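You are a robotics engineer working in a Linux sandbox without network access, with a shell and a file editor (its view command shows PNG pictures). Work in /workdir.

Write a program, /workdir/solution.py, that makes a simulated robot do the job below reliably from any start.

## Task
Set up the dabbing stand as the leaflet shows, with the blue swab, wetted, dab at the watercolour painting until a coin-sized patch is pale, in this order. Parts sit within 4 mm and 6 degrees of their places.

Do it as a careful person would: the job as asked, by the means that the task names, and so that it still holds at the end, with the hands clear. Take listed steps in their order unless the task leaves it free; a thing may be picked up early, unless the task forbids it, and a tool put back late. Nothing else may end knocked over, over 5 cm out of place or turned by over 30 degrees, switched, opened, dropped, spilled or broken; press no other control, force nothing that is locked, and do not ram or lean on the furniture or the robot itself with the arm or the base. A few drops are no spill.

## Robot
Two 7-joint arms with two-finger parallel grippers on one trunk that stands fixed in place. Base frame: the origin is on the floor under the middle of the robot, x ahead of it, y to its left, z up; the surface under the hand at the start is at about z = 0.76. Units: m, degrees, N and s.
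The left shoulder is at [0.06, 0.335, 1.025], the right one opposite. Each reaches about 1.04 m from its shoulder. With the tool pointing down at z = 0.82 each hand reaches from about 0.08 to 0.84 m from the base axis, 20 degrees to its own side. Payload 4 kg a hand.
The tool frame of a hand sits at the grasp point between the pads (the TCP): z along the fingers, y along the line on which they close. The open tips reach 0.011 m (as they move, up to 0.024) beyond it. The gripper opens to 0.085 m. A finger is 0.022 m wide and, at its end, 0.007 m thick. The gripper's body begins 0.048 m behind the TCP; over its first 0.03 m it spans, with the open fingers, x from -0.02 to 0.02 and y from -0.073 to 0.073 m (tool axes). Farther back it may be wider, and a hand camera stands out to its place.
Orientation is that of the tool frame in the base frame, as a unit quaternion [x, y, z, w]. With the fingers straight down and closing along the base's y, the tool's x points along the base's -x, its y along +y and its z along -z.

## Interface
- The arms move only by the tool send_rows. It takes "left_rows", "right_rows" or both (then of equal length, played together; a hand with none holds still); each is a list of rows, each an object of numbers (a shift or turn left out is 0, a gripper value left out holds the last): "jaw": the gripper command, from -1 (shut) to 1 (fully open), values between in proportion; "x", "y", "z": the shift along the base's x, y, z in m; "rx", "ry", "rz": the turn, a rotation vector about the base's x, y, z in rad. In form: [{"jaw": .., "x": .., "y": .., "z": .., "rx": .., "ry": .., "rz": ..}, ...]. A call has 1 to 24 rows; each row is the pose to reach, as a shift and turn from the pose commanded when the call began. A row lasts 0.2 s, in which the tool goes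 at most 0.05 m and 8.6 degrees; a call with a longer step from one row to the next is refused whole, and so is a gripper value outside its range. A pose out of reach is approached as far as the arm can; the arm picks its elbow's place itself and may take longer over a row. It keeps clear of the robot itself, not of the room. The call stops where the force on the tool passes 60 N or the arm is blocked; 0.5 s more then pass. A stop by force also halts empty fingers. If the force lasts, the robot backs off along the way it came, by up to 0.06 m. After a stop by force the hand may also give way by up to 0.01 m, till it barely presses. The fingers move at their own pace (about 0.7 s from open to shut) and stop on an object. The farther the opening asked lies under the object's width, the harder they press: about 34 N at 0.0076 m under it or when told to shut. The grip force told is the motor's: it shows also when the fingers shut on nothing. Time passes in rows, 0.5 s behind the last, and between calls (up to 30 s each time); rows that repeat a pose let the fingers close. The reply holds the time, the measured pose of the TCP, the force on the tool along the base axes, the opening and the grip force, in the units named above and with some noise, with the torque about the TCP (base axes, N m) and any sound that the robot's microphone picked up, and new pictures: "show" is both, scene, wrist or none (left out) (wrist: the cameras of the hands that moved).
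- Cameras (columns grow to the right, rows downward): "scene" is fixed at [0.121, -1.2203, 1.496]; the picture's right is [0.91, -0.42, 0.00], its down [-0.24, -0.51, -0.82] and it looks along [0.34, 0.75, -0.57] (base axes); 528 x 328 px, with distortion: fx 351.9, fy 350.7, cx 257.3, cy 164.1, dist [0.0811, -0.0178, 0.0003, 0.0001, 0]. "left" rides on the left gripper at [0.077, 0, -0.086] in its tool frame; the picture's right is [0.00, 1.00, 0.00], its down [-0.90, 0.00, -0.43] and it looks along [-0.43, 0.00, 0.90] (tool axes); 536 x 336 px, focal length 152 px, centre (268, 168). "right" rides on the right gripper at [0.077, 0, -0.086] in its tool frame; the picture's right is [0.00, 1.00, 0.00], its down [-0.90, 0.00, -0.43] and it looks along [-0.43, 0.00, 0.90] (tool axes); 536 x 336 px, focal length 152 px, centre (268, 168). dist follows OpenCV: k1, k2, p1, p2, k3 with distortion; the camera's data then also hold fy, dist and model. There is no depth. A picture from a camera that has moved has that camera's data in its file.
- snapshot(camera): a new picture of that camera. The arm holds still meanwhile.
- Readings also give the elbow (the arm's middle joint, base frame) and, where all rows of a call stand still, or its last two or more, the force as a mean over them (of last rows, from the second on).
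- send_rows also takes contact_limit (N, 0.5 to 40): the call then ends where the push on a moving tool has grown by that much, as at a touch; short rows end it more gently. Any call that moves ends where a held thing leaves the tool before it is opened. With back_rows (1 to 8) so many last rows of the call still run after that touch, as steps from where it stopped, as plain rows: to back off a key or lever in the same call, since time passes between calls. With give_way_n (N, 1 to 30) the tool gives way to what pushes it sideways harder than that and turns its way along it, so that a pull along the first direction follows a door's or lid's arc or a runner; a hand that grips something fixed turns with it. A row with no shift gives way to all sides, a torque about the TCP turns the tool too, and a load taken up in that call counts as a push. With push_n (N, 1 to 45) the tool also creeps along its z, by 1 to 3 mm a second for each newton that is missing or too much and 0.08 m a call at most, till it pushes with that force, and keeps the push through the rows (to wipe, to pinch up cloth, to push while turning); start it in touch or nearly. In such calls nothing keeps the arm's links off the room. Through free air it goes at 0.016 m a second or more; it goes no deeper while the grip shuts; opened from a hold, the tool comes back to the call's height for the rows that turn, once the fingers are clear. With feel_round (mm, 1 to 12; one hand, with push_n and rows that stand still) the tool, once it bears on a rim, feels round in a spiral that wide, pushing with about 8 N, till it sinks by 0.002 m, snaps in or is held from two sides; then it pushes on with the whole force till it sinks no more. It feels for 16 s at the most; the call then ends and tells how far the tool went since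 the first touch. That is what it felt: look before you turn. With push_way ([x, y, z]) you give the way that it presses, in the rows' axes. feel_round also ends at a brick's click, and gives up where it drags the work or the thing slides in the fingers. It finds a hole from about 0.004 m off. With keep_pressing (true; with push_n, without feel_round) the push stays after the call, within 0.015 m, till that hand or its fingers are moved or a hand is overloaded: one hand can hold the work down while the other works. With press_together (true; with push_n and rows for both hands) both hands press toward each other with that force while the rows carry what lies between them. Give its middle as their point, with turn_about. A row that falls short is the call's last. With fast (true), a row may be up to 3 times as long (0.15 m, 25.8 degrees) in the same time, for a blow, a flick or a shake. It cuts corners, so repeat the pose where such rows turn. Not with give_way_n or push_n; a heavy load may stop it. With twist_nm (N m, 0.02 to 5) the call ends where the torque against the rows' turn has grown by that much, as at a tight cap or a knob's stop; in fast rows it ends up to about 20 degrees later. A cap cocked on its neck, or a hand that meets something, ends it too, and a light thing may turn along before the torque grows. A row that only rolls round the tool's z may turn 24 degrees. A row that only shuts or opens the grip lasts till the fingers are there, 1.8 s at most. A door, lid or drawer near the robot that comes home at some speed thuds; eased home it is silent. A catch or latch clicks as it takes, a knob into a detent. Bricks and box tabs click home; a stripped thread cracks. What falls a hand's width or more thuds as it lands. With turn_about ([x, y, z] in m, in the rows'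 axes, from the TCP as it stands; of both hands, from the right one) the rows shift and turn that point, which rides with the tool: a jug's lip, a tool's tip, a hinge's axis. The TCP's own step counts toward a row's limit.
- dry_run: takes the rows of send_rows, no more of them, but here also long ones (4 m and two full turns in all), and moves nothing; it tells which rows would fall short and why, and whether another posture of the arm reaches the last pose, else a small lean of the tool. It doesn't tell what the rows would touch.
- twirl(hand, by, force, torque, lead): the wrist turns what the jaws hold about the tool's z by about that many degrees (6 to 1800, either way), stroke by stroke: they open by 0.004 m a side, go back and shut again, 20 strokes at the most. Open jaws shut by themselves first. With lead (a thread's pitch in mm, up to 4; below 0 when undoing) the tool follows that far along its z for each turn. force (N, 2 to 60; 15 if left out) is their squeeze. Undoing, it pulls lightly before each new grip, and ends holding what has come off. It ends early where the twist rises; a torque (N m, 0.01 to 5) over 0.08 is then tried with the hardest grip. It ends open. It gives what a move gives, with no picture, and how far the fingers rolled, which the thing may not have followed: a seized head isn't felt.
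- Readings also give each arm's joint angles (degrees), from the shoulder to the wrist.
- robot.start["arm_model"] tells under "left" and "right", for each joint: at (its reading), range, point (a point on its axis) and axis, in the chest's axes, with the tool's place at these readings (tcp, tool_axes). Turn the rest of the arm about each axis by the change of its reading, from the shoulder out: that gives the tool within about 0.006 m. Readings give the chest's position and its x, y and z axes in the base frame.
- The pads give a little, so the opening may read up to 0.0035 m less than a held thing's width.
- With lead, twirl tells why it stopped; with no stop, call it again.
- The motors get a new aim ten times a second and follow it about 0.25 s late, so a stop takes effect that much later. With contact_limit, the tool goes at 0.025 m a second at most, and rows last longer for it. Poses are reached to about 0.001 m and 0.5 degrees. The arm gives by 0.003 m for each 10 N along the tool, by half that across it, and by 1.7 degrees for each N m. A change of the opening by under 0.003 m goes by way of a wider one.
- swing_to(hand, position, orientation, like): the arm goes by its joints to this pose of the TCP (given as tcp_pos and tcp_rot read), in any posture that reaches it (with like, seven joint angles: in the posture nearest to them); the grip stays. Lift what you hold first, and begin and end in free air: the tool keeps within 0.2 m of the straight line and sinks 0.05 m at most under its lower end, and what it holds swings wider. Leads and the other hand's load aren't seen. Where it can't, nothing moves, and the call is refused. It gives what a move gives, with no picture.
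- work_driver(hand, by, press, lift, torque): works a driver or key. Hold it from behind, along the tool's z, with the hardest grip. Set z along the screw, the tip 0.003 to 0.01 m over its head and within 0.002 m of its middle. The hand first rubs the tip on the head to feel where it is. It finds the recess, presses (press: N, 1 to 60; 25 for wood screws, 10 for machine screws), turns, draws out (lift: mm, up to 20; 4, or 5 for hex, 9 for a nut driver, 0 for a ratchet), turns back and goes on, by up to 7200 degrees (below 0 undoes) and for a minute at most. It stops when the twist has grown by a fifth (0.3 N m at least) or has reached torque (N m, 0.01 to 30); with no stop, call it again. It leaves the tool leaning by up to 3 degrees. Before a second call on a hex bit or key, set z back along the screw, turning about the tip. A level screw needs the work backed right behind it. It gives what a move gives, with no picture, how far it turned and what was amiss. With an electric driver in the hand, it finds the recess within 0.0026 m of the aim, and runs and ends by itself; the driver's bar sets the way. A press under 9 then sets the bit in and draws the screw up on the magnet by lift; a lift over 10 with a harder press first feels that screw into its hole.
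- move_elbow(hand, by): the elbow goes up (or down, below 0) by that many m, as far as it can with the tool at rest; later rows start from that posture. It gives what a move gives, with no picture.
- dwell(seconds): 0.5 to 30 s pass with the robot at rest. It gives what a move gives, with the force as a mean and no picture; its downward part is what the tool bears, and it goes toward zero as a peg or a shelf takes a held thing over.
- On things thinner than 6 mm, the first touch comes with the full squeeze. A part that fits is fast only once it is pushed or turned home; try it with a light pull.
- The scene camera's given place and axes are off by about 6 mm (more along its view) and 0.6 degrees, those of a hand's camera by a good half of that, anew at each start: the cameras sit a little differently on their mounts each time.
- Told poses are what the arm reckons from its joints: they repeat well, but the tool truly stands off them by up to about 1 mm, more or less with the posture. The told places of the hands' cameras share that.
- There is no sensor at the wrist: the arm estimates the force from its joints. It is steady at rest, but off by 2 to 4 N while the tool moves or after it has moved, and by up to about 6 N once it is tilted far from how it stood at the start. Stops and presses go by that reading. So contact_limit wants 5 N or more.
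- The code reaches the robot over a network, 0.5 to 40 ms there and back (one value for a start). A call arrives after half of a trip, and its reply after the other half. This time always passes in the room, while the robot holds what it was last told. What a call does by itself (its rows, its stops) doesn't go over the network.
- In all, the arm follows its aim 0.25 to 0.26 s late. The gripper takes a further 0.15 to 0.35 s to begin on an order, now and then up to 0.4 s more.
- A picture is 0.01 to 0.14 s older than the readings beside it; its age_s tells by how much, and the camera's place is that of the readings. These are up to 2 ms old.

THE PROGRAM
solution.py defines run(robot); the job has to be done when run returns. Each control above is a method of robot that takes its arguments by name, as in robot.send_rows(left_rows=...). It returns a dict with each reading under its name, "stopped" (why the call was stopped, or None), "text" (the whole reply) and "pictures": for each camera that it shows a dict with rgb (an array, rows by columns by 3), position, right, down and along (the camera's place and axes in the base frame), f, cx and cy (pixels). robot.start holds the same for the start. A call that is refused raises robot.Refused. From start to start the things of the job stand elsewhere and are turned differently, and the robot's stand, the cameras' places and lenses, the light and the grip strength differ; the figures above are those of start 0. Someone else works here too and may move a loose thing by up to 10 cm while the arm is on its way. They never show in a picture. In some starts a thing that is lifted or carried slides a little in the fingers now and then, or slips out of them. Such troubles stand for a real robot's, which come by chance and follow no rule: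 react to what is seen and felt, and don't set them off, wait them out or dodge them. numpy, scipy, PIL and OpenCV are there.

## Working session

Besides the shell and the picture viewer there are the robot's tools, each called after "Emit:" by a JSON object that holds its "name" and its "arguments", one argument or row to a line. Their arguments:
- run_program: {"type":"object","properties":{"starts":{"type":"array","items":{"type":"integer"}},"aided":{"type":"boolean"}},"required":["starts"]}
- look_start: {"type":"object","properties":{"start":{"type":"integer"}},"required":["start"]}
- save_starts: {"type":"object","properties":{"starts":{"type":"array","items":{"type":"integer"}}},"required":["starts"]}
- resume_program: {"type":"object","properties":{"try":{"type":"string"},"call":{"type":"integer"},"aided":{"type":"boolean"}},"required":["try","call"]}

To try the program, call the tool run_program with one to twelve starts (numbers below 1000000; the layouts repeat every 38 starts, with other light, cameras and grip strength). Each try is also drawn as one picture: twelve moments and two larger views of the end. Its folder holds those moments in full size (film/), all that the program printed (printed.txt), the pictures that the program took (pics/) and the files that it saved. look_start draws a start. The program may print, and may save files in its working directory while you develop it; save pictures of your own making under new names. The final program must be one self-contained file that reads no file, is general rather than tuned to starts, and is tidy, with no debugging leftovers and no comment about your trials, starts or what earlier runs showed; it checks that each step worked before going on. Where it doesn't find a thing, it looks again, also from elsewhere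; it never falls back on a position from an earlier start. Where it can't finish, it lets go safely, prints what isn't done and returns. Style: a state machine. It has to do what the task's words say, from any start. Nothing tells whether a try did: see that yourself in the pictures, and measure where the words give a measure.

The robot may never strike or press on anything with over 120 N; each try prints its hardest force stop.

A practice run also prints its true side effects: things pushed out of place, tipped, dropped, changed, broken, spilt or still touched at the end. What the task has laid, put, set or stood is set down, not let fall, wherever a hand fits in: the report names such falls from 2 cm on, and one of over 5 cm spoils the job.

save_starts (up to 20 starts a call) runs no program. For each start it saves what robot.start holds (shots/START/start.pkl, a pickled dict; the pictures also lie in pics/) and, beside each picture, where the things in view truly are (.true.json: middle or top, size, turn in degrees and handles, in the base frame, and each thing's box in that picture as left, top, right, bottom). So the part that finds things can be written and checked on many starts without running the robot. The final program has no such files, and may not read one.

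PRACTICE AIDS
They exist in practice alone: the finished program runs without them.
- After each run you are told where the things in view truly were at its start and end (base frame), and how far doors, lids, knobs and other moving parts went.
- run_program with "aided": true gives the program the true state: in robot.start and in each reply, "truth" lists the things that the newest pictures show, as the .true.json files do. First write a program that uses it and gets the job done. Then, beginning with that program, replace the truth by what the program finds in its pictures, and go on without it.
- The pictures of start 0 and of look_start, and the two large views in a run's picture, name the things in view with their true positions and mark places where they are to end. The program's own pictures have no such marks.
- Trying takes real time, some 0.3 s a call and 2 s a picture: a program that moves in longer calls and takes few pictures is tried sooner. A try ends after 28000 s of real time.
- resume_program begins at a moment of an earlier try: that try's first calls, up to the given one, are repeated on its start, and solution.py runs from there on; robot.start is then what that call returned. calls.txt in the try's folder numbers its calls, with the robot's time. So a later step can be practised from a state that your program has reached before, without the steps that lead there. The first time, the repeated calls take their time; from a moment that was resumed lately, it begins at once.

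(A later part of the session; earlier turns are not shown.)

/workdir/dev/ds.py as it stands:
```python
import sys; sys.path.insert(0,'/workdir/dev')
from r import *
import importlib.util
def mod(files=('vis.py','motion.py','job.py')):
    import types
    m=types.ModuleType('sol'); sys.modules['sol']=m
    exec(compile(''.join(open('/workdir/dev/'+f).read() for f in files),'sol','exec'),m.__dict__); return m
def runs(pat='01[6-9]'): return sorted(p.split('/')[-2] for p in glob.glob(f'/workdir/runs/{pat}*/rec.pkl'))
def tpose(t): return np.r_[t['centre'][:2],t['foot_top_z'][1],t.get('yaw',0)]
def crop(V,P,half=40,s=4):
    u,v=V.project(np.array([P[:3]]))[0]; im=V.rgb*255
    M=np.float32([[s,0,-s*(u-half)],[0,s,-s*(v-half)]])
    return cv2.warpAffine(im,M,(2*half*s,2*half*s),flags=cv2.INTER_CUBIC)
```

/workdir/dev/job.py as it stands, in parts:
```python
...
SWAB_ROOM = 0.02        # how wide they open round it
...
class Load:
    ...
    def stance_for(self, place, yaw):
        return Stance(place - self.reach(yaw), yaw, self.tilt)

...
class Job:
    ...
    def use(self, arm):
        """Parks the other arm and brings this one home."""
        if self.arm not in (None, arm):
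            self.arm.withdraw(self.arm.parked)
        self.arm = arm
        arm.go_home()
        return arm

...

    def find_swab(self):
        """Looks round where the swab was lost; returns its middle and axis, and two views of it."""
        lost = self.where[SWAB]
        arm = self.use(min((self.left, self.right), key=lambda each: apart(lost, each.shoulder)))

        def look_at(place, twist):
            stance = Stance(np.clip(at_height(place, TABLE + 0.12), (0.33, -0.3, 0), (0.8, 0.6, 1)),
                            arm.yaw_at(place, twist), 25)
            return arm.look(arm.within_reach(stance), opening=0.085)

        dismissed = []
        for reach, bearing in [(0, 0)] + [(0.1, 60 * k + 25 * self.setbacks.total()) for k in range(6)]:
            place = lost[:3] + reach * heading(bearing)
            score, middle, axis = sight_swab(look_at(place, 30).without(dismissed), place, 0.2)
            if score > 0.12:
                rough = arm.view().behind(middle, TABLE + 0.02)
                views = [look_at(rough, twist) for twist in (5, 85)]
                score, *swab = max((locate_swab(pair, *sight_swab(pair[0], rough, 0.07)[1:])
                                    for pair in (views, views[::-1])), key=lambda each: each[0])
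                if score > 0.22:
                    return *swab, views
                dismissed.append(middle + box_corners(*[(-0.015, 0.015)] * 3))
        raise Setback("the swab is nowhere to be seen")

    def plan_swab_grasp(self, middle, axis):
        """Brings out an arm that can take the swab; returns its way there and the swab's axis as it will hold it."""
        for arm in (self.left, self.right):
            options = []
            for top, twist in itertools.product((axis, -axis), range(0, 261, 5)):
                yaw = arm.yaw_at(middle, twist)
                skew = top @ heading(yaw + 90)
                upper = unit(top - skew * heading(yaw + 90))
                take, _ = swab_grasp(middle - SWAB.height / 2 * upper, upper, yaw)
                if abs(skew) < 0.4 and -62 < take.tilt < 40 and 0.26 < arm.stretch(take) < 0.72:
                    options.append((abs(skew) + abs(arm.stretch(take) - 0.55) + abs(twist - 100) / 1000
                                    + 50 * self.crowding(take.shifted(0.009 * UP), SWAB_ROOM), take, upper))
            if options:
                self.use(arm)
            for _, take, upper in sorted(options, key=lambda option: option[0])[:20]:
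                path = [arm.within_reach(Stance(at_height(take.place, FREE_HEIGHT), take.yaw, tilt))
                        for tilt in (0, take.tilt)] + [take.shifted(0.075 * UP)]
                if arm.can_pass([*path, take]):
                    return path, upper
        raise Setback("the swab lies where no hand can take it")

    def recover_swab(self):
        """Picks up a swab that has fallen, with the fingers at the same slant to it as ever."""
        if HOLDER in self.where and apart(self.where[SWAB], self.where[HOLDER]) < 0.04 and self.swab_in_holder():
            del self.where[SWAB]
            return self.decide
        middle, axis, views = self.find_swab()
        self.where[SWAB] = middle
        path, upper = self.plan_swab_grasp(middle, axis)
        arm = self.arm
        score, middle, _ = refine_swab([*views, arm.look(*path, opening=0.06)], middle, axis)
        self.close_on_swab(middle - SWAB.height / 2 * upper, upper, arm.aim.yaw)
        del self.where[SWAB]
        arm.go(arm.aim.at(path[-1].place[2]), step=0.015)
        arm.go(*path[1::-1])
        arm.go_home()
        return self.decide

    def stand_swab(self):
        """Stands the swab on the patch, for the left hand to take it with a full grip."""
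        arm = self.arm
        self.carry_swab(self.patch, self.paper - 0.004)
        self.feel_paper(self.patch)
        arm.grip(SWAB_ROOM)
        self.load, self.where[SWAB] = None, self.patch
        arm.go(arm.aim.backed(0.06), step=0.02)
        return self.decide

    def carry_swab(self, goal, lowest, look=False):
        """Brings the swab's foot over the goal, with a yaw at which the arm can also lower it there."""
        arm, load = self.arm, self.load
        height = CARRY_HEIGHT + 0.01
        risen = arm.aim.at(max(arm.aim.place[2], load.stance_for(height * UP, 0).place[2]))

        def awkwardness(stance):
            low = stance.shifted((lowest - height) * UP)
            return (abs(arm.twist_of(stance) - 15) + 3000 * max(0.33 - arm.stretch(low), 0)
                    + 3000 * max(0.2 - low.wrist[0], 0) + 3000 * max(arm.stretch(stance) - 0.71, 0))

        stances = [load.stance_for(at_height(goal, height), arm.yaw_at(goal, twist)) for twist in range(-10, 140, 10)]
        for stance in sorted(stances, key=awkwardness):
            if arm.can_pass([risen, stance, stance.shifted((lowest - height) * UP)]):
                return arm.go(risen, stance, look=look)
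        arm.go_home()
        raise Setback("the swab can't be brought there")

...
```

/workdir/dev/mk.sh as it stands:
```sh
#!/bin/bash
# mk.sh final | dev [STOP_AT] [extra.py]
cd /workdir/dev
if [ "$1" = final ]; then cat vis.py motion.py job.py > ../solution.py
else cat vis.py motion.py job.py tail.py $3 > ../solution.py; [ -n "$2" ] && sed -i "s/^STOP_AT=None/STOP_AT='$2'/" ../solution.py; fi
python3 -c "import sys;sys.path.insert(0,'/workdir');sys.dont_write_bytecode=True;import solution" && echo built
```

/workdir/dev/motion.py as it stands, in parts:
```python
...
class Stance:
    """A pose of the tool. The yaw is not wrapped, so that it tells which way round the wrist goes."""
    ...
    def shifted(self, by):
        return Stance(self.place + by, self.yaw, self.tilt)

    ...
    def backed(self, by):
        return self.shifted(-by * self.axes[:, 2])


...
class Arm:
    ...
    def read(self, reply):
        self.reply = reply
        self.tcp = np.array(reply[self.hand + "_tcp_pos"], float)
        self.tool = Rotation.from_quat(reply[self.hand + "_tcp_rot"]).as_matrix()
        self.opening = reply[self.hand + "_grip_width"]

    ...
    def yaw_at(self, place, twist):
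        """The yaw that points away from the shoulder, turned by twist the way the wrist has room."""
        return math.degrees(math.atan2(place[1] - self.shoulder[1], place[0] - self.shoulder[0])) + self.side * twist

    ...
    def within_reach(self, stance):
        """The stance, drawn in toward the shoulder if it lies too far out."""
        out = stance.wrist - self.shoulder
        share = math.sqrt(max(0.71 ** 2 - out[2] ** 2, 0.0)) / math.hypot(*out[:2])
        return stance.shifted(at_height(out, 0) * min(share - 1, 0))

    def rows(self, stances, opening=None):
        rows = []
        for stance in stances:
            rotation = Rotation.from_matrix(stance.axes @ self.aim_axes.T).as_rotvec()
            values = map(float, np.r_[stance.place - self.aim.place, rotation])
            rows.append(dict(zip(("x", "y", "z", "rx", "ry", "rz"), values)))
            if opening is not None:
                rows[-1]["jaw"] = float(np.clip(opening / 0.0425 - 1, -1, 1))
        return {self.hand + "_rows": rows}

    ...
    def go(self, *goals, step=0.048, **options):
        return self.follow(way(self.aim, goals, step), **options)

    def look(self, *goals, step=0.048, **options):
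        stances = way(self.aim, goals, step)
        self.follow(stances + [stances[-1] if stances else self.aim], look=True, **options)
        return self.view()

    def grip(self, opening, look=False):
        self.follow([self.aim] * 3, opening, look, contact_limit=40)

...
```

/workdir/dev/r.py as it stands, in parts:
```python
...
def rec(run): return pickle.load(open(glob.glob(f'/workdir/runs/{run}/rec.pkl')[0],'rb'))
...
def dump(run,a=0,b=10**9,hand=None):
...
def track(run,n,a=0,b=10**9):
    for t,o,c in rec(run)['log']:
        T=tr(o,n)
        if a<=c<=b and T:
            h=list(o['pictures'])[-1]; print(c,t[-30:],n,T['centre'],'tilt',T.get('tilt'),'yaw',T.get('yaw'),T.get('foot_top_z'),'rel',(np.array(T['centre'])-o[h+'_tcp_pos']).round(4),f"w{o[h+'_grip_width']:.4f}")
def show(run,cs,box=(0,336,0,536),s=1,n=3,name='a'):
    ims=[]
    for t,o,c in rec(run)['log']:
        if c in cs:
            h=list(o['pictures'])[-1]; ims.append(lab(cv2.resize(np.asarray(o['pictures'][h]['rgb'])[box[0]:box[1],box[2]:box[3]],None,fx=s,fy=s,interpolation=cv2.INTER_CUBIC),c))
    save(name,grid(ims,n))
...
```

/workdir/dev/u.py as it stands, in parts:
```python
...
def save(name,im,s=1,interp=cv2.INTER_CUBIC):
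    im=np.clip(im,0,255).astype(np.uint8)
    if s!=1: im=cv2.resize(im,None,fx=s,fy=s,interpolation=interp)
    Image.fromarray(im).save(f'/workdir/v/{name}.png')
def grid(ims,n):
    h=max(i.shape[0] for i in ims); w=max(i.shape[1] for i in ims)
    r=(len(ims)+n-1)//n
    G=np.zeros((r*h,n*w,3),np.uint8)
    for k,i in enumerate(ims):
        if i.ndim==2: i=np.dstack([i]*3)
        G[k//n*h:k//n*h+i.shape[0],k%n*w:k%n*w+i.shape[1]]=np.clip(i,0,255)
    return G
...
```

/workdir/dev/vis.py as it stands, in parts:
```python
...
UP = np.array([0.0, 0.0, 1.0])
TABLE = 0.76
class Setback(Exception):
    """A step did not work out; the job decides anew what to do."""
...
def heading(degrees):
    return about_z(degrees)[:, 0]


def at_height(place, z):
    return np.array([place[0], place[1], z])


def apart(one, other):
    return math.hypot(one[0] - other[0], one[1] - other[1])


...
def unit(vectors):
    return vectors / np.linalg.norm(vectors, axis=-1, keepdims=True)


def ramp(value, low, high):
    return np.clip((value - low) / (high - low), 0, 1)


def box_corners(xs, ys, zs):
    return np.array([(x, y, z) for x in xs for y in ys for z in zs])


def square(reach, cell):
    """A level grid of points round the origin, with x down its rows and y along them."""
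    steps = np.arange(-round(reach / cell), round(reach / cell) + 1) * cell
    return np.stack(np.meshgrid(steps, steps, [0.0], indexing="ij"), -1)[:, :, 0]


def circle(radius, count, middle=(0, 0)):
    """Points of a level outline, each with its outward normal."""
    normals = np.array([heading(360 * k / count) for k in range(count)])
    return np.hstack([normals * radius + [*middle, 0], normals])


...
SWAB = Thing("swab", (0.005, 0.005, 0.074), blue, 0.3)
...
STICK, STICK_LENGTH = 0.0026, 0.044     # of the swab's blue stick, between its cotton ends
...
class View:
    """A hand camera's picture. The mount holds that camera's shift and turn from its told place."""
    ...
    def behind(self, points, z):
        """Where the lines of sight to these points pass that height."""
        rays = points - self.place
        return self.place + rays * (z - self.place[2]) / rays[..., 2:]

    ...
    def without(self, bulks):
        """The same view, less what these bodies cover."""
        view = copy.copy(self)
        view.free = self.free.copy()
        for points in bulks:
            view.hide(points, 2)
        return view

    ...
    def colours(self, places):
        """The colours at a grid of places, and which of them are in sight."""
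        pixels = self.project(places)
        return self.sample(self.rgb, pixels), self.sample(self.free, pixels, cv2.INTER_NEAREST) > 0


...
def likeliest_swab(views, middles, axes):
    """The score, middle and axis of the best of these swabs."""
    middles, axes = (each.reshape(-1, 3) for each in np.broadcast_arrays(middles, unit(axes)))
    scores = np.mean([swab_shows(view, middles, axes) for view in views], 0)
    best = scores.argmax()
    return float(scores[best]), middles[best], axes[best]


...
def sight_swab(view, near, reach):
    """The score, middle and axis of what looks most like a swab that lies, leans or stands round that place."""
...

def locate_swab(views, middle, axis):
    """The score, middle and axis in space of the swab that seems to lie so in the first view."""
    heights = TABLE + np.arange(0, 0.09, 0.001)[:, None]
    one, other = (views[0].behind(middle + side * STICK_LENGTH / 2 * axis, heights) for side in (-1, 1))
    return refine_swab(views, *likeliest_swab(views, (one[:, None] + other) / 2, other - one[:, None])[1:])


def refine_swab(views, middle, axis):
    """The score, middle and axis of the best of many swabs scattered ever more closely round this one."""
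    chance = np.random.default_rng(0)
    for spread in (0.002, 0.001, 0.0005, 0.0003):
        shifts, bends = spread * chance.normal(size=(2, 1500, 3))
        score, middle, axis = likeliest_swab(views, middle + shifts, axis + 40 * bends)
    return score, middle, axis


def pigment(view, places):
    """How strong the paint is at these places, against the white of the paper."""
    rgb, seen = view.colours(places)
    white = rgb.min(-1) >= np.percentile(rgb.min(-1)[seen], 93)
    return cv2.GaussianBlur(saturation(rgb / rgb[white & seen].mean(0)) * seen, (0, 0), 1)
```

View /workdir/v/a.png

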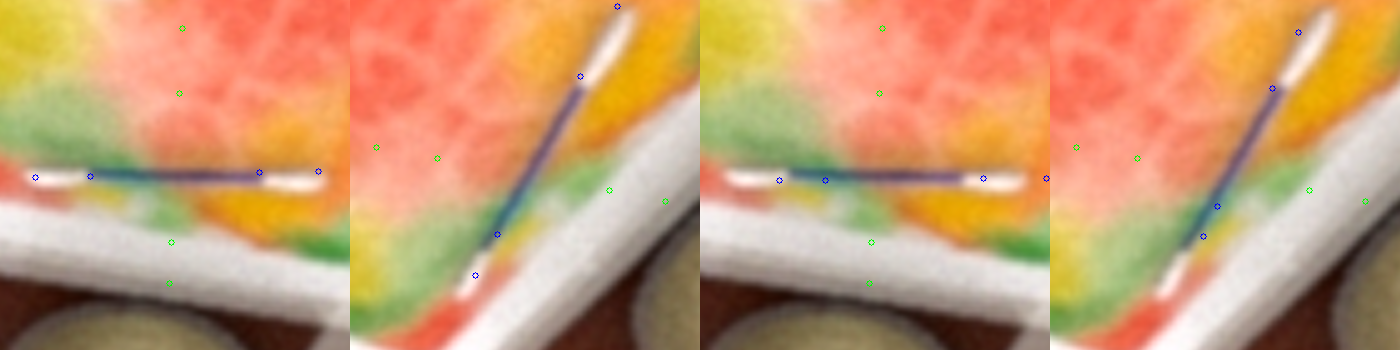

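```bash
cd /workdir/dev; cp job.py job_021.py; python3 - <<'E'
s=open('motion.py').read()
old='''        rows = []
        for stance in stances:
            rotation = Rotation.from_matrix(stance.axes @ self.aim_axes.T).as_rotvec()
            values'''
new='''        rows, rotation = [], np.zeros(3)
        for stance in stances:
            short = Rotation.from_matrix(stance.axes @ self.aim_axes.T).as_rotvec()
            rotation = short - 2 * math.pi * unit(short) if short @ rotation < -3 else short
            values'''
assert old in s; s=s.replace(old,new); open('motion.py','w').write(s)

s=open('vis.py').read()
old='''def pigment(view, places):'''
new='''def clutter(view, places, reach):
    """How much there is round each place of this grid, within about so many cells, that isn't bare table."""
    rgb, seen = view.colours(places)
    unlike = np.linalg.norm(rgb - np.median(rgb[seen], 0), axis=-1)
    return cv2.GaussianBlur(np.maximum(ramp(unlike, 0.04, 0.2), ~seen), (0, 0), reach / 2)


def pigment(view, places):'''
s=s.replace(old,new); open('vis.py','w').write(s)

s=open('job.py').read()
a=s.index('    def find_swab(self):'); b=s.index('    def plan_swab_grasp')
s=s[:a]+'''    def find_swab(self):
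        """Looks round where the swab was lost; returns its middle and axis, and the views of it."""
        lost = self.where[SWAB]
        arm = self.use(min((self.left, self.right), key=lambda each: apart(lost, each.shoulder)))

        def look_at(place, twist, back=0.0):
            place, yaw = np.clip(at_height(place, TABLE + 0.12), (0.36, -0.3, 0), (0.8, 0.6, 1)), arm.yaw_at(place, twist)
            return arm.look(arm.within_reach(Stance(place, yaw, 25)).shifted(-back * heading(yaw)), opening=0.085)

        sightings = []
        for reach, bearing in [(0, 0)] + [(0.1, 60 * k + 25 * self.setbacks.total()) for k in range(6)]:
            place = lost[:3] + reach * heading(bearing)
            view = look_at(place, 30).without(each[1] + box_corners(*[(-0.015, 0.015)] * 3) for each in sightings)
            score, middle, _ = sight_swab(view, place, 0.2)
            if score > 0.12:
                rough = view.behind(middle, TABLE + 0.02)
                views = [look_at(rough, 5), look_at(rough, 45, 0.06), look_at(rough, 85)]
                sightings.append((*locate_swab(views, rough), views))
                if sightings[-1][0] > 0.4:
                    break
        score, *swab = max(sightings, key=lambda each: each[0], default=[0])
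        if score < 0.22:
            raise Setback("the swab is nowhere to be seen")
        return swab

'''+s[b:]
s=s.replace('''        self.where[SWAB] = middle
        path, upper''','''        path, upper''')
s=s.replace("        score, middle, _ = refine_swab([*views","        _, middle, _ = refine_swab([*views")
a=s.index('    def stand_swab(self):'); b=s.index('    def carry_swab')
s=s[:a]+'''    def stand_swab(self):
        """Stands the swab on bare table, for the left hand to take it with a full grip."""
        arm, load = self.use(self.arm), self.load
        places = np.array([0.5, 0.25, TABLE]) + square(0.25, 0.004)
        own, left = (np.linalg.norm((places - each.shoulder)[..., :2], axis=-1) for each in (arm, self.left))
        cost = clutter(arm.view(), places, 18) + ramp(own, 0.8, 0.88) + ramp(abs(left - 0.53), 0.06, 0.3)
        spot = places[np.unravel_index(cost.argmin(), cost.shape)]
        self.carry_swab(spot, TABLE)
        down = load.stance_for(spot + 0.002 * UP, arm.aim.yaw)
        arm.go(down.shifted(0.015 * UP))
        arm.go(down.shifted(arm.lag), step=0.003, contact_limit=6)
        arm.grip(SWAB_ROOM)
        self.load, self.where[SWAB] = None, spot
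        arm.go(arm.aim.backed(0.06), step=0.02)
        return self.decide

'''+s[b:]
open('job.py','w').write(s)

s=open('vis.py').read()
a=s.index('def locate_swab'); b=s.index('def refine_swab')
s=s[:a]+'''def locate_swab(views, near):
    """The score, middle and axis of the swab that these views show round that place."""
    heights, found = TABLE + np.arange(0.002, 0.09, 0.001)[:, None], []
    for view in views:
        _, middle, axis = sight_swab(view, near, 0.07)
        one, other = (view.behind(middle + side * STICK_LENGTH / 2 * axis, heights) for side in (-1, 1))
        found.append(refine_swab(views, *likeliest_swab(views, (one[:, None] + other) / 2, other - one[:, None])[1:]))
    return max(found, key=lambda each: each[0])


'''+s[b:]
open('vis.py','w').write(s)
E
cat > t30.py <<'E'
from ds import *
S=mod(); ims=[]
for run in runs('019')+runs('020')[:4]:
    R=rec(run); done=set()
    for t,o,c in R['log']:
        if 'get_ready' not in t: continue
        h=list(o['pictures'])[-1]
        V=S.View(o,h,R['mount'][h]); sh=np.array([0.06,0.335*(1 if h=='left' else -1),0])
        places = np.array([0.5, 0.25, S.TABLE]) + S.square(0.25, 0.004)
        own, left = (np.linalg.norm((places - e)[..., :2], axis=-1) for e in (sh,np.array([0.06,0.335,0])))
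        cost = S.clutter(V, places, 18) + S.ramp(own, 0.8, 0.88) + S.ramp(abs(left - 0.53), 0.06, 0.3)
        k=np.unravel_index(cost.argmin(), cost.shape)
        rgb,seen=V.colours(places); im=np.ascontiguousarray(np.uint8(np.clip(rgb*255,0,255))); cv2.circle(im,(int(k[1]),int(k[0])),12,(0,255,0),1)
        ims.append(lab(cv2.resize(im[::-1,::-1],None,fx=2,fy=2),f'{run[-2:]}{h[0]} {cost.min():.2f}'))
save('a',grid(ims,6))
E
python3 t30.py
```

```text
(no output)
```

View /workdir/v/a.png

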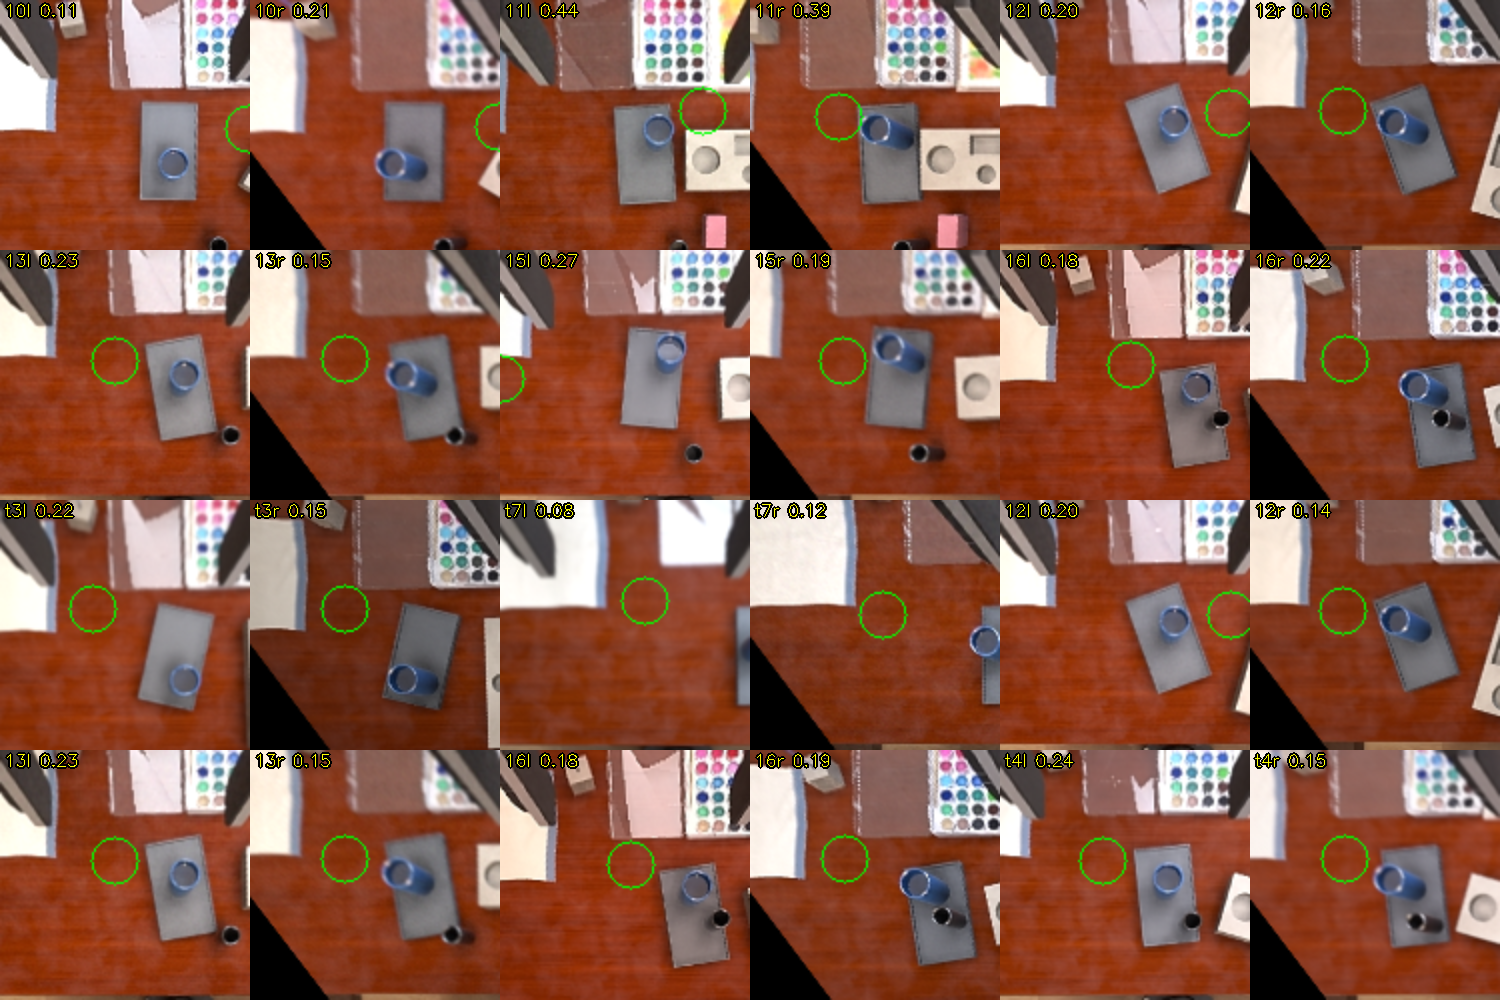

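```bash
cd /workdir/dev; python3 - <<'E'
s=open('vis.py').read()
old='''    return cv2.GaussianBlur(np.maximum(ramp(unlike, 0.04, 0.2), ~seen), (0, 0), reach / 2)'''
new='''    return 1 - cv2.GaussianBlur(ramp(unlike, 0.25, 0.06) * seen, (0, 0), reach / 2, borderType=cv2.BORDER_CONSTANT)'''
assert old in s; open('vis.py','w').write(s.replace(old,new))
s=open('job.py').read()
s=s.replace("ramp(abs(left - 0.53), 0.06, 0.3)","ramp(abs(left - 0.52), 0.08, 0.3)")
open('job.py','w').write(s)
E
./mk.sh dev "" x3.py
```

```text
built
```

Emit:
{"name": "run_program", "arguments": {
  "starts": [13,7,12,4],
  "aided": true
}}

```text
start 13: the program crashed; ended at 97 s after 43 calls; force stops 0; side effects: none; picture: runs/022_start13/film.png
truly, at the start (base frame, m): stone dabbing stand middle [0.487, -0.102, 0.772], turned -90.0 degrees; pink blotting block middle [0.373, -0.2, 0.774], turned -115.0 degrees; yellow rinse cup middle [0.359, -0.087, 0.782], turned -21.0 degrees; blue water cup middle [0.478, 0.142, 0.788], turned -36.0 degrees; black swab pot middle [0.373, 0.058, 0.78], turned 45.0 degrees; watercolour painting middle [0.729, -0.172, 0.761], its own corners [[0.627, -0.024, 0.76], [0.627, -0.32, 0.76], [0.83, -0.32, 0.76], [0.83, -0.024, 0.76]], 100% lying open; bottom strip of masking tape middle [0.627, -0.106, 0.76], its own corners [[0.615, -0.016, 0.76], [0.615, -0.196, 0.76], [0.639, -0.195, 0.761], [0.638, -0.016, 0.76]], 100% lying open; blue cup board middle [0.471, 0.141, 0.765], turned -80.0 degrees; yellow cup board middle [0.43, -0.319, 0.765], turned -91.0 degrees; folded paper towel middle [0.643, -0.288, 0.763], its own corners [[0.567, -0.341, 0.761], [0.638, -0.384, 0.761], [0.636, -0.382, 0.761], [0.566, -0.34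, 0.761]], 35% lying open; pencil sketch of a flower middle [0.705, -0.316, 0.76], its own corners [[0.578, -0.186, 0.76], [0.545, -0.398, 0.76], [0.83, -0.447, 0.76], [0.869, -0.229, 0.76]], 100% lying open
truly, at the end (base frame, m): stone dabbing stand middle [0.487, -0.102, 0.772], turned -90.0 degrees; pink blotting block middle [0.373, -0.2, 0.774], turned -115.0 degrees; yellow rinse cup middle [0.359, -0.087, 0.782], turned -21.0 degrees; blue water cup middle [0.478, 0.142, 0.788], turned -36.0 degrees; black swab pot middle [0.373, 0.058, 0.78], turned 45.0 degrees; blue swab middle [0.759, 0.36, 0.803], turned -104.0 degrees; watercolour painting middle [0.729, -0.172, 0.761], its own corners [[0.627, -0.024, 0.76], [0.627, -0.32, 0.76], [0.83, -0.32, 0.76], [0.83, -0.024, 0.76]], 100% lying open; watercolour paint box middle [0.753, 0.059, 0.767], turned -89.0 degrees; round brush no. 6 middle [0.761, 0.12, 0.77], turned -1.0 degrees; left strip of masking tape middle [0.744, -0.026, 0.761], its own corners [[0.616, -0.014, 0.76], [0.616, -0.039, 0.76], [0.867, -0.036, 0.76], [0.876, -0.013, 0.76]], 100% lying open; used cotton swab middle [0.699, -0.061, 0.765], turned -62.0 degrees; paint box lid middle [0.75, 0.211, 0.763], turned to 180.0 degrees (shut 0.0, open 180.0); bottom strip of masking tape middle [0.627, -0.106, 0.76], its own corners [[0.615, -0.016, 0.76], [0.615, -0.196, 0.76], [0.639, -0.195, 0.761], [0.638, -0.016, 0.76]], 100% lying open; top strip of masking tape middle [0.83, -0.098, 0.76], its own corners [[0.818, -0.013, 0.76], [0.819, -0.18, 0.761], [0.841, -0.188, 0.76], [0.843, -0.012, 0.76]], 100% lying open; dimpled rinse jar middle [0.885, -0.091, 0.81], turned -78.0 degrees; right strip of masking tape middle [0.728, -0.176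, 0.761], its own corners [[0.628, -0.166, 0.76], [0.628, -0.189, 0.761], [0.828, -0.187, 0.761], [0.829, -0.164, 0.76]], 100% lying open
truly, parts that move: paint box lid turns from 0 (shut) to 180 (open) degrees: 180 at the start, 180 to 180 on the way, 180 at the end
Traceback (most recent call last):
  File "solution.py", line 1440, in run
    j.get_ready(); j.calibrate(); j.calibrate(); j.choose_patch(); j.take_swab()
                                                                   ~~~~~~~~~~~^^
  File "solution.py", line 1133, in take_swab
    arm, swab = self.left, self.swab_in_holder()
                           ~~~~~~~~~~~~~~~~~~~^^
  File "solution.py", line 1122, in swab_in_holder
    holder = self.where[HOLDER] = self.sight_holder(aside)
                                  ~~~~~~~~~~~~~~~~~^^^^^^^
  File "solution.py", line 1112, in sight_holder
    return result.pose if result.merit > 0.72 else self.forget(HOLDER)
                                                   ~~~~~~~~~~~^^^^^^^^
  File "solution.py", line 823, in forget
    raise Setback(f"the {thing.name} isn't where it seemed to be")
<run_path>.Setback: the swab holder isn't where it seemed to be

start 7: the program ran to its end; ended at 420 s after 211 calls; force stops 0; side effects: none; picture: runs/022_start7/film.png
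truly, at the start (base frame, m): stone dabbing stand middle [0.48, -0.223, 0.772], turned -92.0 degrees; pink blotting block middle [0.346, -0.441, 0.78], turned 39.0 degrees; yellow rinse cup middle [0.352, -0.296, 0.782], turned 32.0 degrees; blue water cup middle [0.448, -0.003, 0.788], turned -35.0 degrees; black swab pot middle [0.349, -0.197, 0.78], turned 51.0 degrees; watercolour painting middle [0.729, -0.272, 0.761], its own corners [[0.627, -0.124, 0.76], [0.627, -0.42, 0.76], [0.83, -0.42, 0.76], [0.83, -0.124, 0.76]], 100% lying open; blue cup board middle [0.437, -0.026, 0.765], turned -89.0 degrees; yellow cup board middle [0.401, -0.441, 0.765], turned -103.0 degrees; folded paper towel middle [0.643, -0.388, 0.763], its own corners [[0.567, -0.441, 0.761], [0.638, -0.484, 0.761], [0.636, -0.482, 0.761], [0.566, -0.44, 0.761]], 35% lying open; pencil sketch of a flower middle [0.705, -0.416, 0.76], its own corners [[0.578, -0.286, 0.76], [0.545, -0.498, 0.76], [0.83, -0.547, 0.76], [0.869, -0.329, 0.76]], 100% lying open
truly, at the end (base frame, m): stone dabbing stand middle [0.48, -0.223, 0.772], turned -92.0 degrees; pink blotting block middle [0.346, -0.441, 0.78], turned 39.0 degrees; yellow rinse cup middle [0.352, -0.296, 0.782], turned 32.0 degrees; blue water cup middle [0.448, -0.003, 0.788], turned -35.0 degrees; black swab pot middle [0.349, -0.197, 0.78], turned 51.0 degrees; blue swab middle [0.4, 0.22, 1.081], turned -95.0 degrees; watercolour painting middle [0.729, -0.272, 0.761], its own corners [[0.627, -0.124, 0.76], [0.627, -0.42, 0.76], [0.83, -0.42, 0.76], [0.83, -0.124, 0.76]], 100% lying open; yellow cup board middle [0.401, -0.441, 0.765], turned -103.0 degrees; dabbing stand leaflet middle [0.63, -0.769, 0.893], turned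 -89.0 degrees; blue cup board middle [0.437, -0.026, 0.765], turned -89.0 degrees; folded paper towel middle [0.643, -0.388, 0.763], its own corners [[0.567, -0.441, 0.761], [0.638, -0.484, 0.761], [0.636, -0.482, 0.761], [0.566, -0.44, 0.761]], 35% lying open
truly, parts that move: paint box lid turns from 0 (shut) to 180 (open) degrees: 180 at the start, 180 to 180 on the way, 180 at the end
The swab has left the fingers.
dropped 0 55 l [0.703, 0.219, 0.762] 90 w 0.03 None
  recover_swab 78 l [0.408, 0.22, 1.075] 143 w 0.0027 [ 0.0195 -0.     -0.0529]
  stand_swab 89 l [0.408, 0.11, 0.762] 90 w 0.02 None
  recover_swab 111 l [0.408, 0.22, 1.075] 34 w 0.0027 [ 0.0194  0.     -0.0527]
  stand_swab 122 l [0.45, 0.126, 0.797] 0 w 0.02 None
  recover_swab 145 l [0.4, 0.22, 1.082] 35 w 0.0027 [ 0.0109  0.     -0.0524]
The swab has left the fingers.
dropped 3 152 l [0.605, -0.161, 0.763] 89 w 0.03 None
  recover_swab 177 l [0.408, 0.22, 1.076] 145 w 0.0027 [ 0.0195 -0.     -0.0527]
  stand_swab 188 l [0.448, 0.126, 0.797] 180 w 0.02 None
  recover_swab 211 l [0.4, 0.22, 1.081] 146 w 0.0027 [ 0.0112  0.     -0.0533]

start 12: the program ran to its end; ended at 556 s after 283 calls; force stops 0; side effects: none; picture: runs/022_start12/film.png
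truly, at the start (base frame, m): stone dabbing stand middle [0.431, -0.046, 0.772], turned -16.0 degrees; pink blotting block middle [0.309, -0.23, 0.774], turned 153.0 degrees; yellow rinse cup middle [0.42, -0.426, 0.782], turned 141.0 degrees; blue water cup middle [0.483, 0.16, 0.788], turned -18.0 degrees; black swab pot middle [0.455, -0.206, 0.78], turned 84.0 degrees; watercolour painting middle [0.729, -0.172, 0.761], its own corners [[0.627, -0.023, 0.76], [0.627, -0.32, 0.76], [0.83, -0.32, 0.76], [0.83, -0.023, 0.76]], 100% lying open; blue cup board middle [0.468, 0.165, 0.765], turned -70.0 degrees; yellow cup board middle [0.427, -0.311, 0.765], turned -90.0 degrees; folded paper towel middle [0.643, -0.288, 0.763], its own corners [[0.567, -0.341, 0.761], [0.638, -0.383, 0.761], [0.636, -0.382, 0.761], [0.566, -0.34, 0.761]], 35% lying open; pencil sketch of a flower middle [0.706, -0.316, 0.76], its own corners [[0.578, -0.186, 0.76], [0.545, -0.398, 0.76], [0.83, -0.447, 0.76], [0.869, -0.229, 0.76]], 100% lying open; paint box lid middle [0.75, 0.211, 0.763], turned to 180.0 degrees (shut 0.0, open 180.0)
truly, at the end (base frame, m): stone dabbing stand middle [0.431, -0.046, 0.772], turned -16.0 degrees; pink blotting block middle [0.309, -0.23, 0.774], turned 153.0 degrees; yellow rinse cup middle [0.42, -0.426, 0.782], turned 141.0 degrees; blue water cup middle [0.483, 0.16, 0.788], turned -18.0 degrees; black swab pot middle [0.455, -0.206, 0.78], turned 84.0 degrees; blue swab middle [0.407, 0.22, 1.075], turned 35.0 degrees; watercolour painting middle [0.729, -0.172, 0.761], its own corners [[0.627, -0.023, 0.76], [0.627, -0.32, 0.76], [0.83, -0.32, 0.76], [0.83, -0.023, 0.76]], 100% lying open; dabbing stand leaflet middle [0.611, -0.654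, 0.893], turned -90.0 degrees; blue cup board middle [0.468, 0.165, 0.765], turned -70.0 degrees; yellow cup board middle [0.427, -0.311, 0.765], turned -90.0 degrees
truly, parts that move: paint box lid turns from 0 (shut) to 180 (open) degrees: 180 at the start, 180 to 180 on the way, 180 at the end
The swab has left the fingers.
dropped 0 55 l [0.69, 0.349, 0.762] 90 w 0.03 None
  recover_swab 78 l [0.407, 0.22, 1.076] 142 w 0.0026 [ 0.0198 -0.     -0.0531]
  stand_swab 89 l [0.499, 0.337, 0.797] 180 w 0.0201 None
  recover_swab 112 l [0.401, 0.22, 1.081] 146 w 0.0026 [ 0.0119  0.     -0.0528]
The swab has left the fingers.
dropped 2 119 l [0.73, 0.084, 0.773] 90 w 0.03 None
  recover_swab 142 l [0.408, 0.22, 1.077] 37 w 0.0026 [ 0.0191 -0.     -0.0532]
  stand_swab 153 l [0.529, 0.365, 0.763] 89 w 0.0201 None
  recover_swab 181 l [0.407, 0.22, 1.077] 142 w 0.0026 [ 0.0189  0.     -0.0529]
  stand_swab 192 l [0.527, 0.371, 0.763] 92 w 0.0201 None
  recover_swab 216 l [0.407, 0.22, 1.076] 148 w 0.0026 [ 0.0185  0.     -0.0527]
  stand_swab 227 l [0.476, 0.307, 0.762] 90 w 0.0201 None
  recover_swab 250 l [0.408, 0.22, 1.075] 32 w 0.0026 [ 0.0195 -0.     -0.0525]
  stand_swab 261 l [0.477, 0.308, 0.762] 90 w 0.0201 None
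  recover_swab 284 l [0.407, 0.22, 1.075] 148 w 0.0026 [ 0.0194 -0.     -0.0523]

start 4: the program ran to its end; ended at 490 s after 237 calls; force stops 0; side effects: swab was pushed out of place; picture: runs/022_start4/film.png
truly, at the start (base frame, m): stone dabbing stand middle [0.405, -0.059, 0.772], turned -106.0 degrees; pink blotting block middle [0.411, -0.375, 0.774], turned -72.0 degrees; yellow rinse cup middle [0.443, -0.261, 0.788], turned 131.0 degrees; blue water cup middle [0.472, 0.17, 0.788], turned 52.0 degrees; black swab pot middle [0.398, 0.127, 0.786], turned -145.0 degrees; watercolour painting middle [0.729, -0.122, 0.761], its own corners [[0.627, 0.026, 0.76], [0.627, -0.27, 0.76], [0.83, -0.27, 0.76], [0.83, 0.026, 0.76]], 100% lying open; blue cup board middle [0.457, 0.167, 0.765], turned -84.0 degrees; stone swab holder middle [0.733, 0.383, 0.772], turned -77.0 degrees; paint box lid middle [0.75, 0.261, 0.763], turned to 180.0 degrees (shut 0.0, open 180.0); painting rag middle [0.647, 0.558, 0.761], its own corners [[0.529, 0.676, 0.761], [0.536, 0.439, 0.761], [0.757, 0.444, 0.761], [0.75, 0.681, 0.761]], 100% lying open; yellow cup board middle [0.43, -0.27, 0.765], turned -90.0 degrees; round brush no. 6 middle [0.761, 0.17, 0.77], turned -1.0 degrees; bottom strip of masking tape middle [0.627, -0.056, 0.76], its own corners [[0.615, 0.034, 0.76], [0.615, -0.146, 0.76], [0.639, -0.145, 0.761], [0.638, 0.034, 0.76]], 100% lying open; watercolour paint box middle [0.753, 0.109, 0.767], turned -89.0 degrees; folded paper towel middle [0.643, -0.238, 0.763], its own corners [[0.567, -0.291, 0.761], [0.638, -0.334, 0.761], [0.636, -0.332, 0.761], [0.566, -0.29, 0.761]], 35% lying open; used cotton swab middle [0.699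, -0.011, 0.765], turned -62.0 degrees
truly, at the end (base frame, m): stone dabbing stand middle [0.405, -0.059, 0.772], turned -106.0 degrees; pink blotting block middle [0.411, -0.375, 0.774], turned -72.0 degrees; yellow rinse cup middle [0.443, -0.261, 0.788], turned 131.0 degrees; blue water cup middle [0.472, 0.17, 0.788], turned 52.0 degrees; black swab pot middle [0.398, 0.127, 0.786], turned -145.0 degrees; blue swab middle [0.401, 0.22, 1.082], turned -88.0 degrees; watercolour painting middle [0.729, -0.122, 0.761], its own corners [[0.627, 0.026, 0.76], [0.627, -0.27, 0.76], [0.83, -0.27, 0.76], [0.83, 0.026, 0.76]], 100% lying open; dabbing stand leaflet middle [0.596, -0.598, 0.893], turned -89.0 degrees; blue cup board middle [0.457, 0.167, 0.765], turned -84.0 degrees; yellow cup board middle [0.43, -0.27, 0.765], turned -90.0 degrees
truly, parts that move: paint box lid turns from 0 (shut) to 180 (open) degrees: 180 at the start, 180 to 180 on the way, 180 at the end
The swab has left the fingers.
dropped 0 55 l [0.666, 0.378, 0.762] 90 w 0.03 None
  recover_swab 78 l [0.408, 0.22, 1.076] 144 w 0.0028 [ 0.0201  0.     -0.0533]
  stand_swab 89 l [0.499, 0.314, 0.797] 180 w 0.02 None
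  recover_swab 112 l [0.401, 0.22, 1.081] 145 w 0.0028 [ 0.0119  0.     -0.0526]
The swab has left the fingers.
dropped 1 119 l [0.71, -0.03, 0.774] 77 w 0.03 None
  ! recover_swab 140 the fingers didn't close on the swab's stick
  recover_swab 167 l [0.403, 0.22, 1.073] 40 w 0.0028 [ 0.0169 -0.     -0.0528]
  stand_swab 178 l [0.529, 0.341, 0.762] 90 w 0.02 None
  recover_swab 203 l [0.407, 0.22, 1.076] 33 w 0.0028 [ 0.0202 -0.     -0.0522]
  stand_swab 214 l [0.502, 0.315, 0.797] 0 w 0.02 None
  recover_swab 237 l [0.401, 0.22, 1.082] 34 w 0.0028 [ 0.0113  0.     -0.0524]
```

```bash
cd /workdir/dev; python3 r.py 022_start13 34 43 | cut -c1-200; python3 - <<'E'
from r import *
track('022_start4','used cotton swab',110,170)
dump('022_start4',130,142)
show('022_start13',[38,39,40,41,42,43],n=2,s=1.4)
E
```

```text
34 78s choose_patch/look r [ 0.7193 -0.0915  0.8148] y0 t0.1 w0.0853 F [-1. -1. -1.]   
35 80s look_for/use/withdraw/go r [ 0.7195 -0.0917  0.8904] y0 t0.1 w0.0853 F [-0. -0. -1.]   
36 81s look_for/use/withdraw/go r [ 0.6883 -0.1033  0.9501] y-0 t0.0 w0.0853 F [-0. -1.  0.]   
37 85s look_for/use/withdraw/go r [ 0.3298 -0.58    1.02  ] y-70 t0.3 w0.0853 F [-1.  0.  0.]   
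38 88s use/go_home/withdraw/go l [0.4  0.22 1.1 ] y-0 t0.3 w0.0853 F [1. 0. 0.]   
39 89s swab_in_holder/look_for/use/go_home l [0.4    0.2196 1.0997] y0 t0.3 w0.0853 F [ 0. -0.  0.]   
40 91s ke_swab/swab_in_holder/look_for/look l [0.5602 0.1997 1.0804] y0 t15.1 w0.0853 F [ 2. -1.  1.]   
      fit note swab holder 1 [0.7921 0.0488 0.784 ] 1.2 m0.57 v1.00 err [  33.1355 -311.1627    0.0213] -74.8
      fit note swab holder 1 [0.7595 0.3592 0.7843] 42.0 m0.40 v1.00 err [ 0.5432 -0.8335  0.2837] -34.0
      fit note swab holder 1 [0.8493 0.0491 0.784 ] -0.8 m0.57 v1.00 err [  90.3414 -310.9245   -0.0375] -76.8
41 93s use/go_home/withdraw/go l [0.3999 0.2197 1.1003] y0 t0.3 w0.0853 F [1. 0. 1.]   
42 94s take_swab/swab_in_holder/use/go_home l [0.3999 0.2198 1.1003] y0 t0.2 w0.0853 F [ 2. -0.  1.]   
43 97s take_swab/swab_in_holder/look l [0.6921 0.0563 0.8995] y59 t8.1 w0.0605 F [-1. -0. -0.]   
      fit <genexpr> swab holder 1 [0.7942 0.0407 0.784 ] -2.3 m0.23 v1.00 
      fit <genexpr> swab holder 1 [0.7945 0.0399 0.784 ] 11.1 m0.30 v1.00 
      fit <genexpr> swab holder 1 [0.8509 0.04   0.784 ] 1.0 m0.43 v1.00 
      fit <genexpr> swab holder 1 [ 0.7988 -0.018   0.784 ] -0.8 m0.37 v1.00 
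118 dule_as_main/_run_code/sw/look used cotton swab [0.699, -0.011, 0.765] tilt 1 yaw -62.0 [0.762, 0.768] rel [ 0.022   0.0351 -0.1329] w0.0300
123 er_swab/find_swab/look_at/look used cotton swab [0.699, -0.011, 0.765] tilt 1 yaw -62.0 [0.762, 0.768] rel [ 0.0118  0.0289 -0.115 ] w0.0852
124 er_swab/find_swab/look_at/look used cotton swab [0.699, -0.011, 0.765] tilt 1 yaw -62.0 [0.762, 0.768] rel [-0.0057  0.0196 -0.1146] w0.0852
125 er_swab/find_swab/look_at/look used cotton swab [0.699, -0.011, 0.765] tilt 1 yaw -62.0 [0.762, 0.768] rel [ 0.0507 -0.0005 -0.1149] w0.0852
126 er_swab/find_swab/look_at/look used cotton swab [0.699, -0.011, 0.765] tilt 1 yaw -62.0 [0.762, 0.768] rel [ 0.0084  0.0296 -0.1143] w0.0852
134 _code/settle/recover_swab/look used cotton swab [0.699, -0.011, 0.765] tilt 1 yaw -62.0 [0.762, 0.768] rel [ 0.0015  0.0257 -0.1002] w0.0600
145 er_swab/find_swab/look_at/look used cotton swab [0.7, -0.013, 0.762] tilt 0 yaw -59.0 [0.76, 0.765] rel [ 0.0131  0.0267 -0.1178] w0.0852
146 er_swab/find_swab/look_at/look used cotton swab [0.7, -0.013, 0.762] tilt 0 yaw -59.0 [0.76, 0.765] rel [ 0.0018  0.0197 -0.1183] w0.0852
147 er_swab/find_swab/look_at/look used cotton swab [0.7, -0.013, 0.762] tilt 0 yaw -59.0 [0.76, 0.765] rel [ 0.0581 -0.0013 -0.1178] w0.0852
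148 er_swab/find_swab/look_at/look used cotton swab [0.7, -0.013, 0.762] tilt 0 yaw -59.0 [0.76, 0.765] rel [ 0.0102  0.0254 -0.1177] w0.0852
157 _code/settle/recover_swab/look used cotton swab [0.7, -0.013, 0.762] tilt 0 yaw -59.0 [0.76, 0.765] rel [ 0.0058  0.0273 -0.0911] w0.0600
130 277s use/go_home/withdraw/go l [0.4002 0.2198 1.0997] y-0 t0.1 w0.0300 F [ 0. -0.  1.]   
131 278s ver_swab/plan_swab_grasp/use/go_home l [0.4    0.2202 1.0996] y-0 t0.1 w0.0300 F [ 0. -1.  1.]   
132 dry settle/recover_swab/plan_swab_grasp/can_pass every row is in reach
133 283s settle/recover_swab/look l [0.5776 0.0548 0.9886] y157 t0.3 w0.0600 F [ 2. -1. -0.]   
134 288s settle/recover_swab/look l [ 0.6975 -0.0367  0.8652] y-149 t40.2 w0.0600 F [-0. -1. -0.]   
135 291s settle/recover_swab/close_on_swab/go l [ 0.6988 -0.0364  0.8205] y-149 t40.2 w0.0200 F [ 1. -1. -0.] {'contact_limit': 8}  
136 293s settle/recover_swab/close_on_swab/go l [ 0.699  -0.0364  0.7904] y-149 t40.2 w0.0200 F [ 0. -1.  0.] {'contact_limit': 6}  
137 295s ttle/recover_swab/close_on_swab/grip l [ 0.6989 -0.0364  0.7906] y-149 t40.2 w0.0000 F [ 0. -1.  1.] {'contact_limit': 40}  
138 296s ttle/recover_swab/close_on_swab/grip l [ 0.6989 -0.0364  0.7906] y-149 t40.2 w0.0200 F [ 0. -1.  0.] {'contact_limit': 40}  
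139 298s settle/recover_swab/close_on_swab/go l [ 0.6993 -0.0363  0.8511] y-149 t40.2 w0.0200 F [-1. -1.  0.]   
140 299s find_swab/use/withdraw/go l [ 0.6991 -0.0364  0.8898] y-149 t40.2 w0.0200 F [ 1. -0. -1.]   
141 300s find_swab/use/withdraw/go l [ 0.6989 -0.0363  0.9502] y-149 t40.2 w0.0200 F [ 0. -1. -1.]   
142 306s find_swab/use/withdraw/go l [0.33   0.5798 1.0199] y70 t0.0 w0.0200 F [ 0. -2. -0.]   
```

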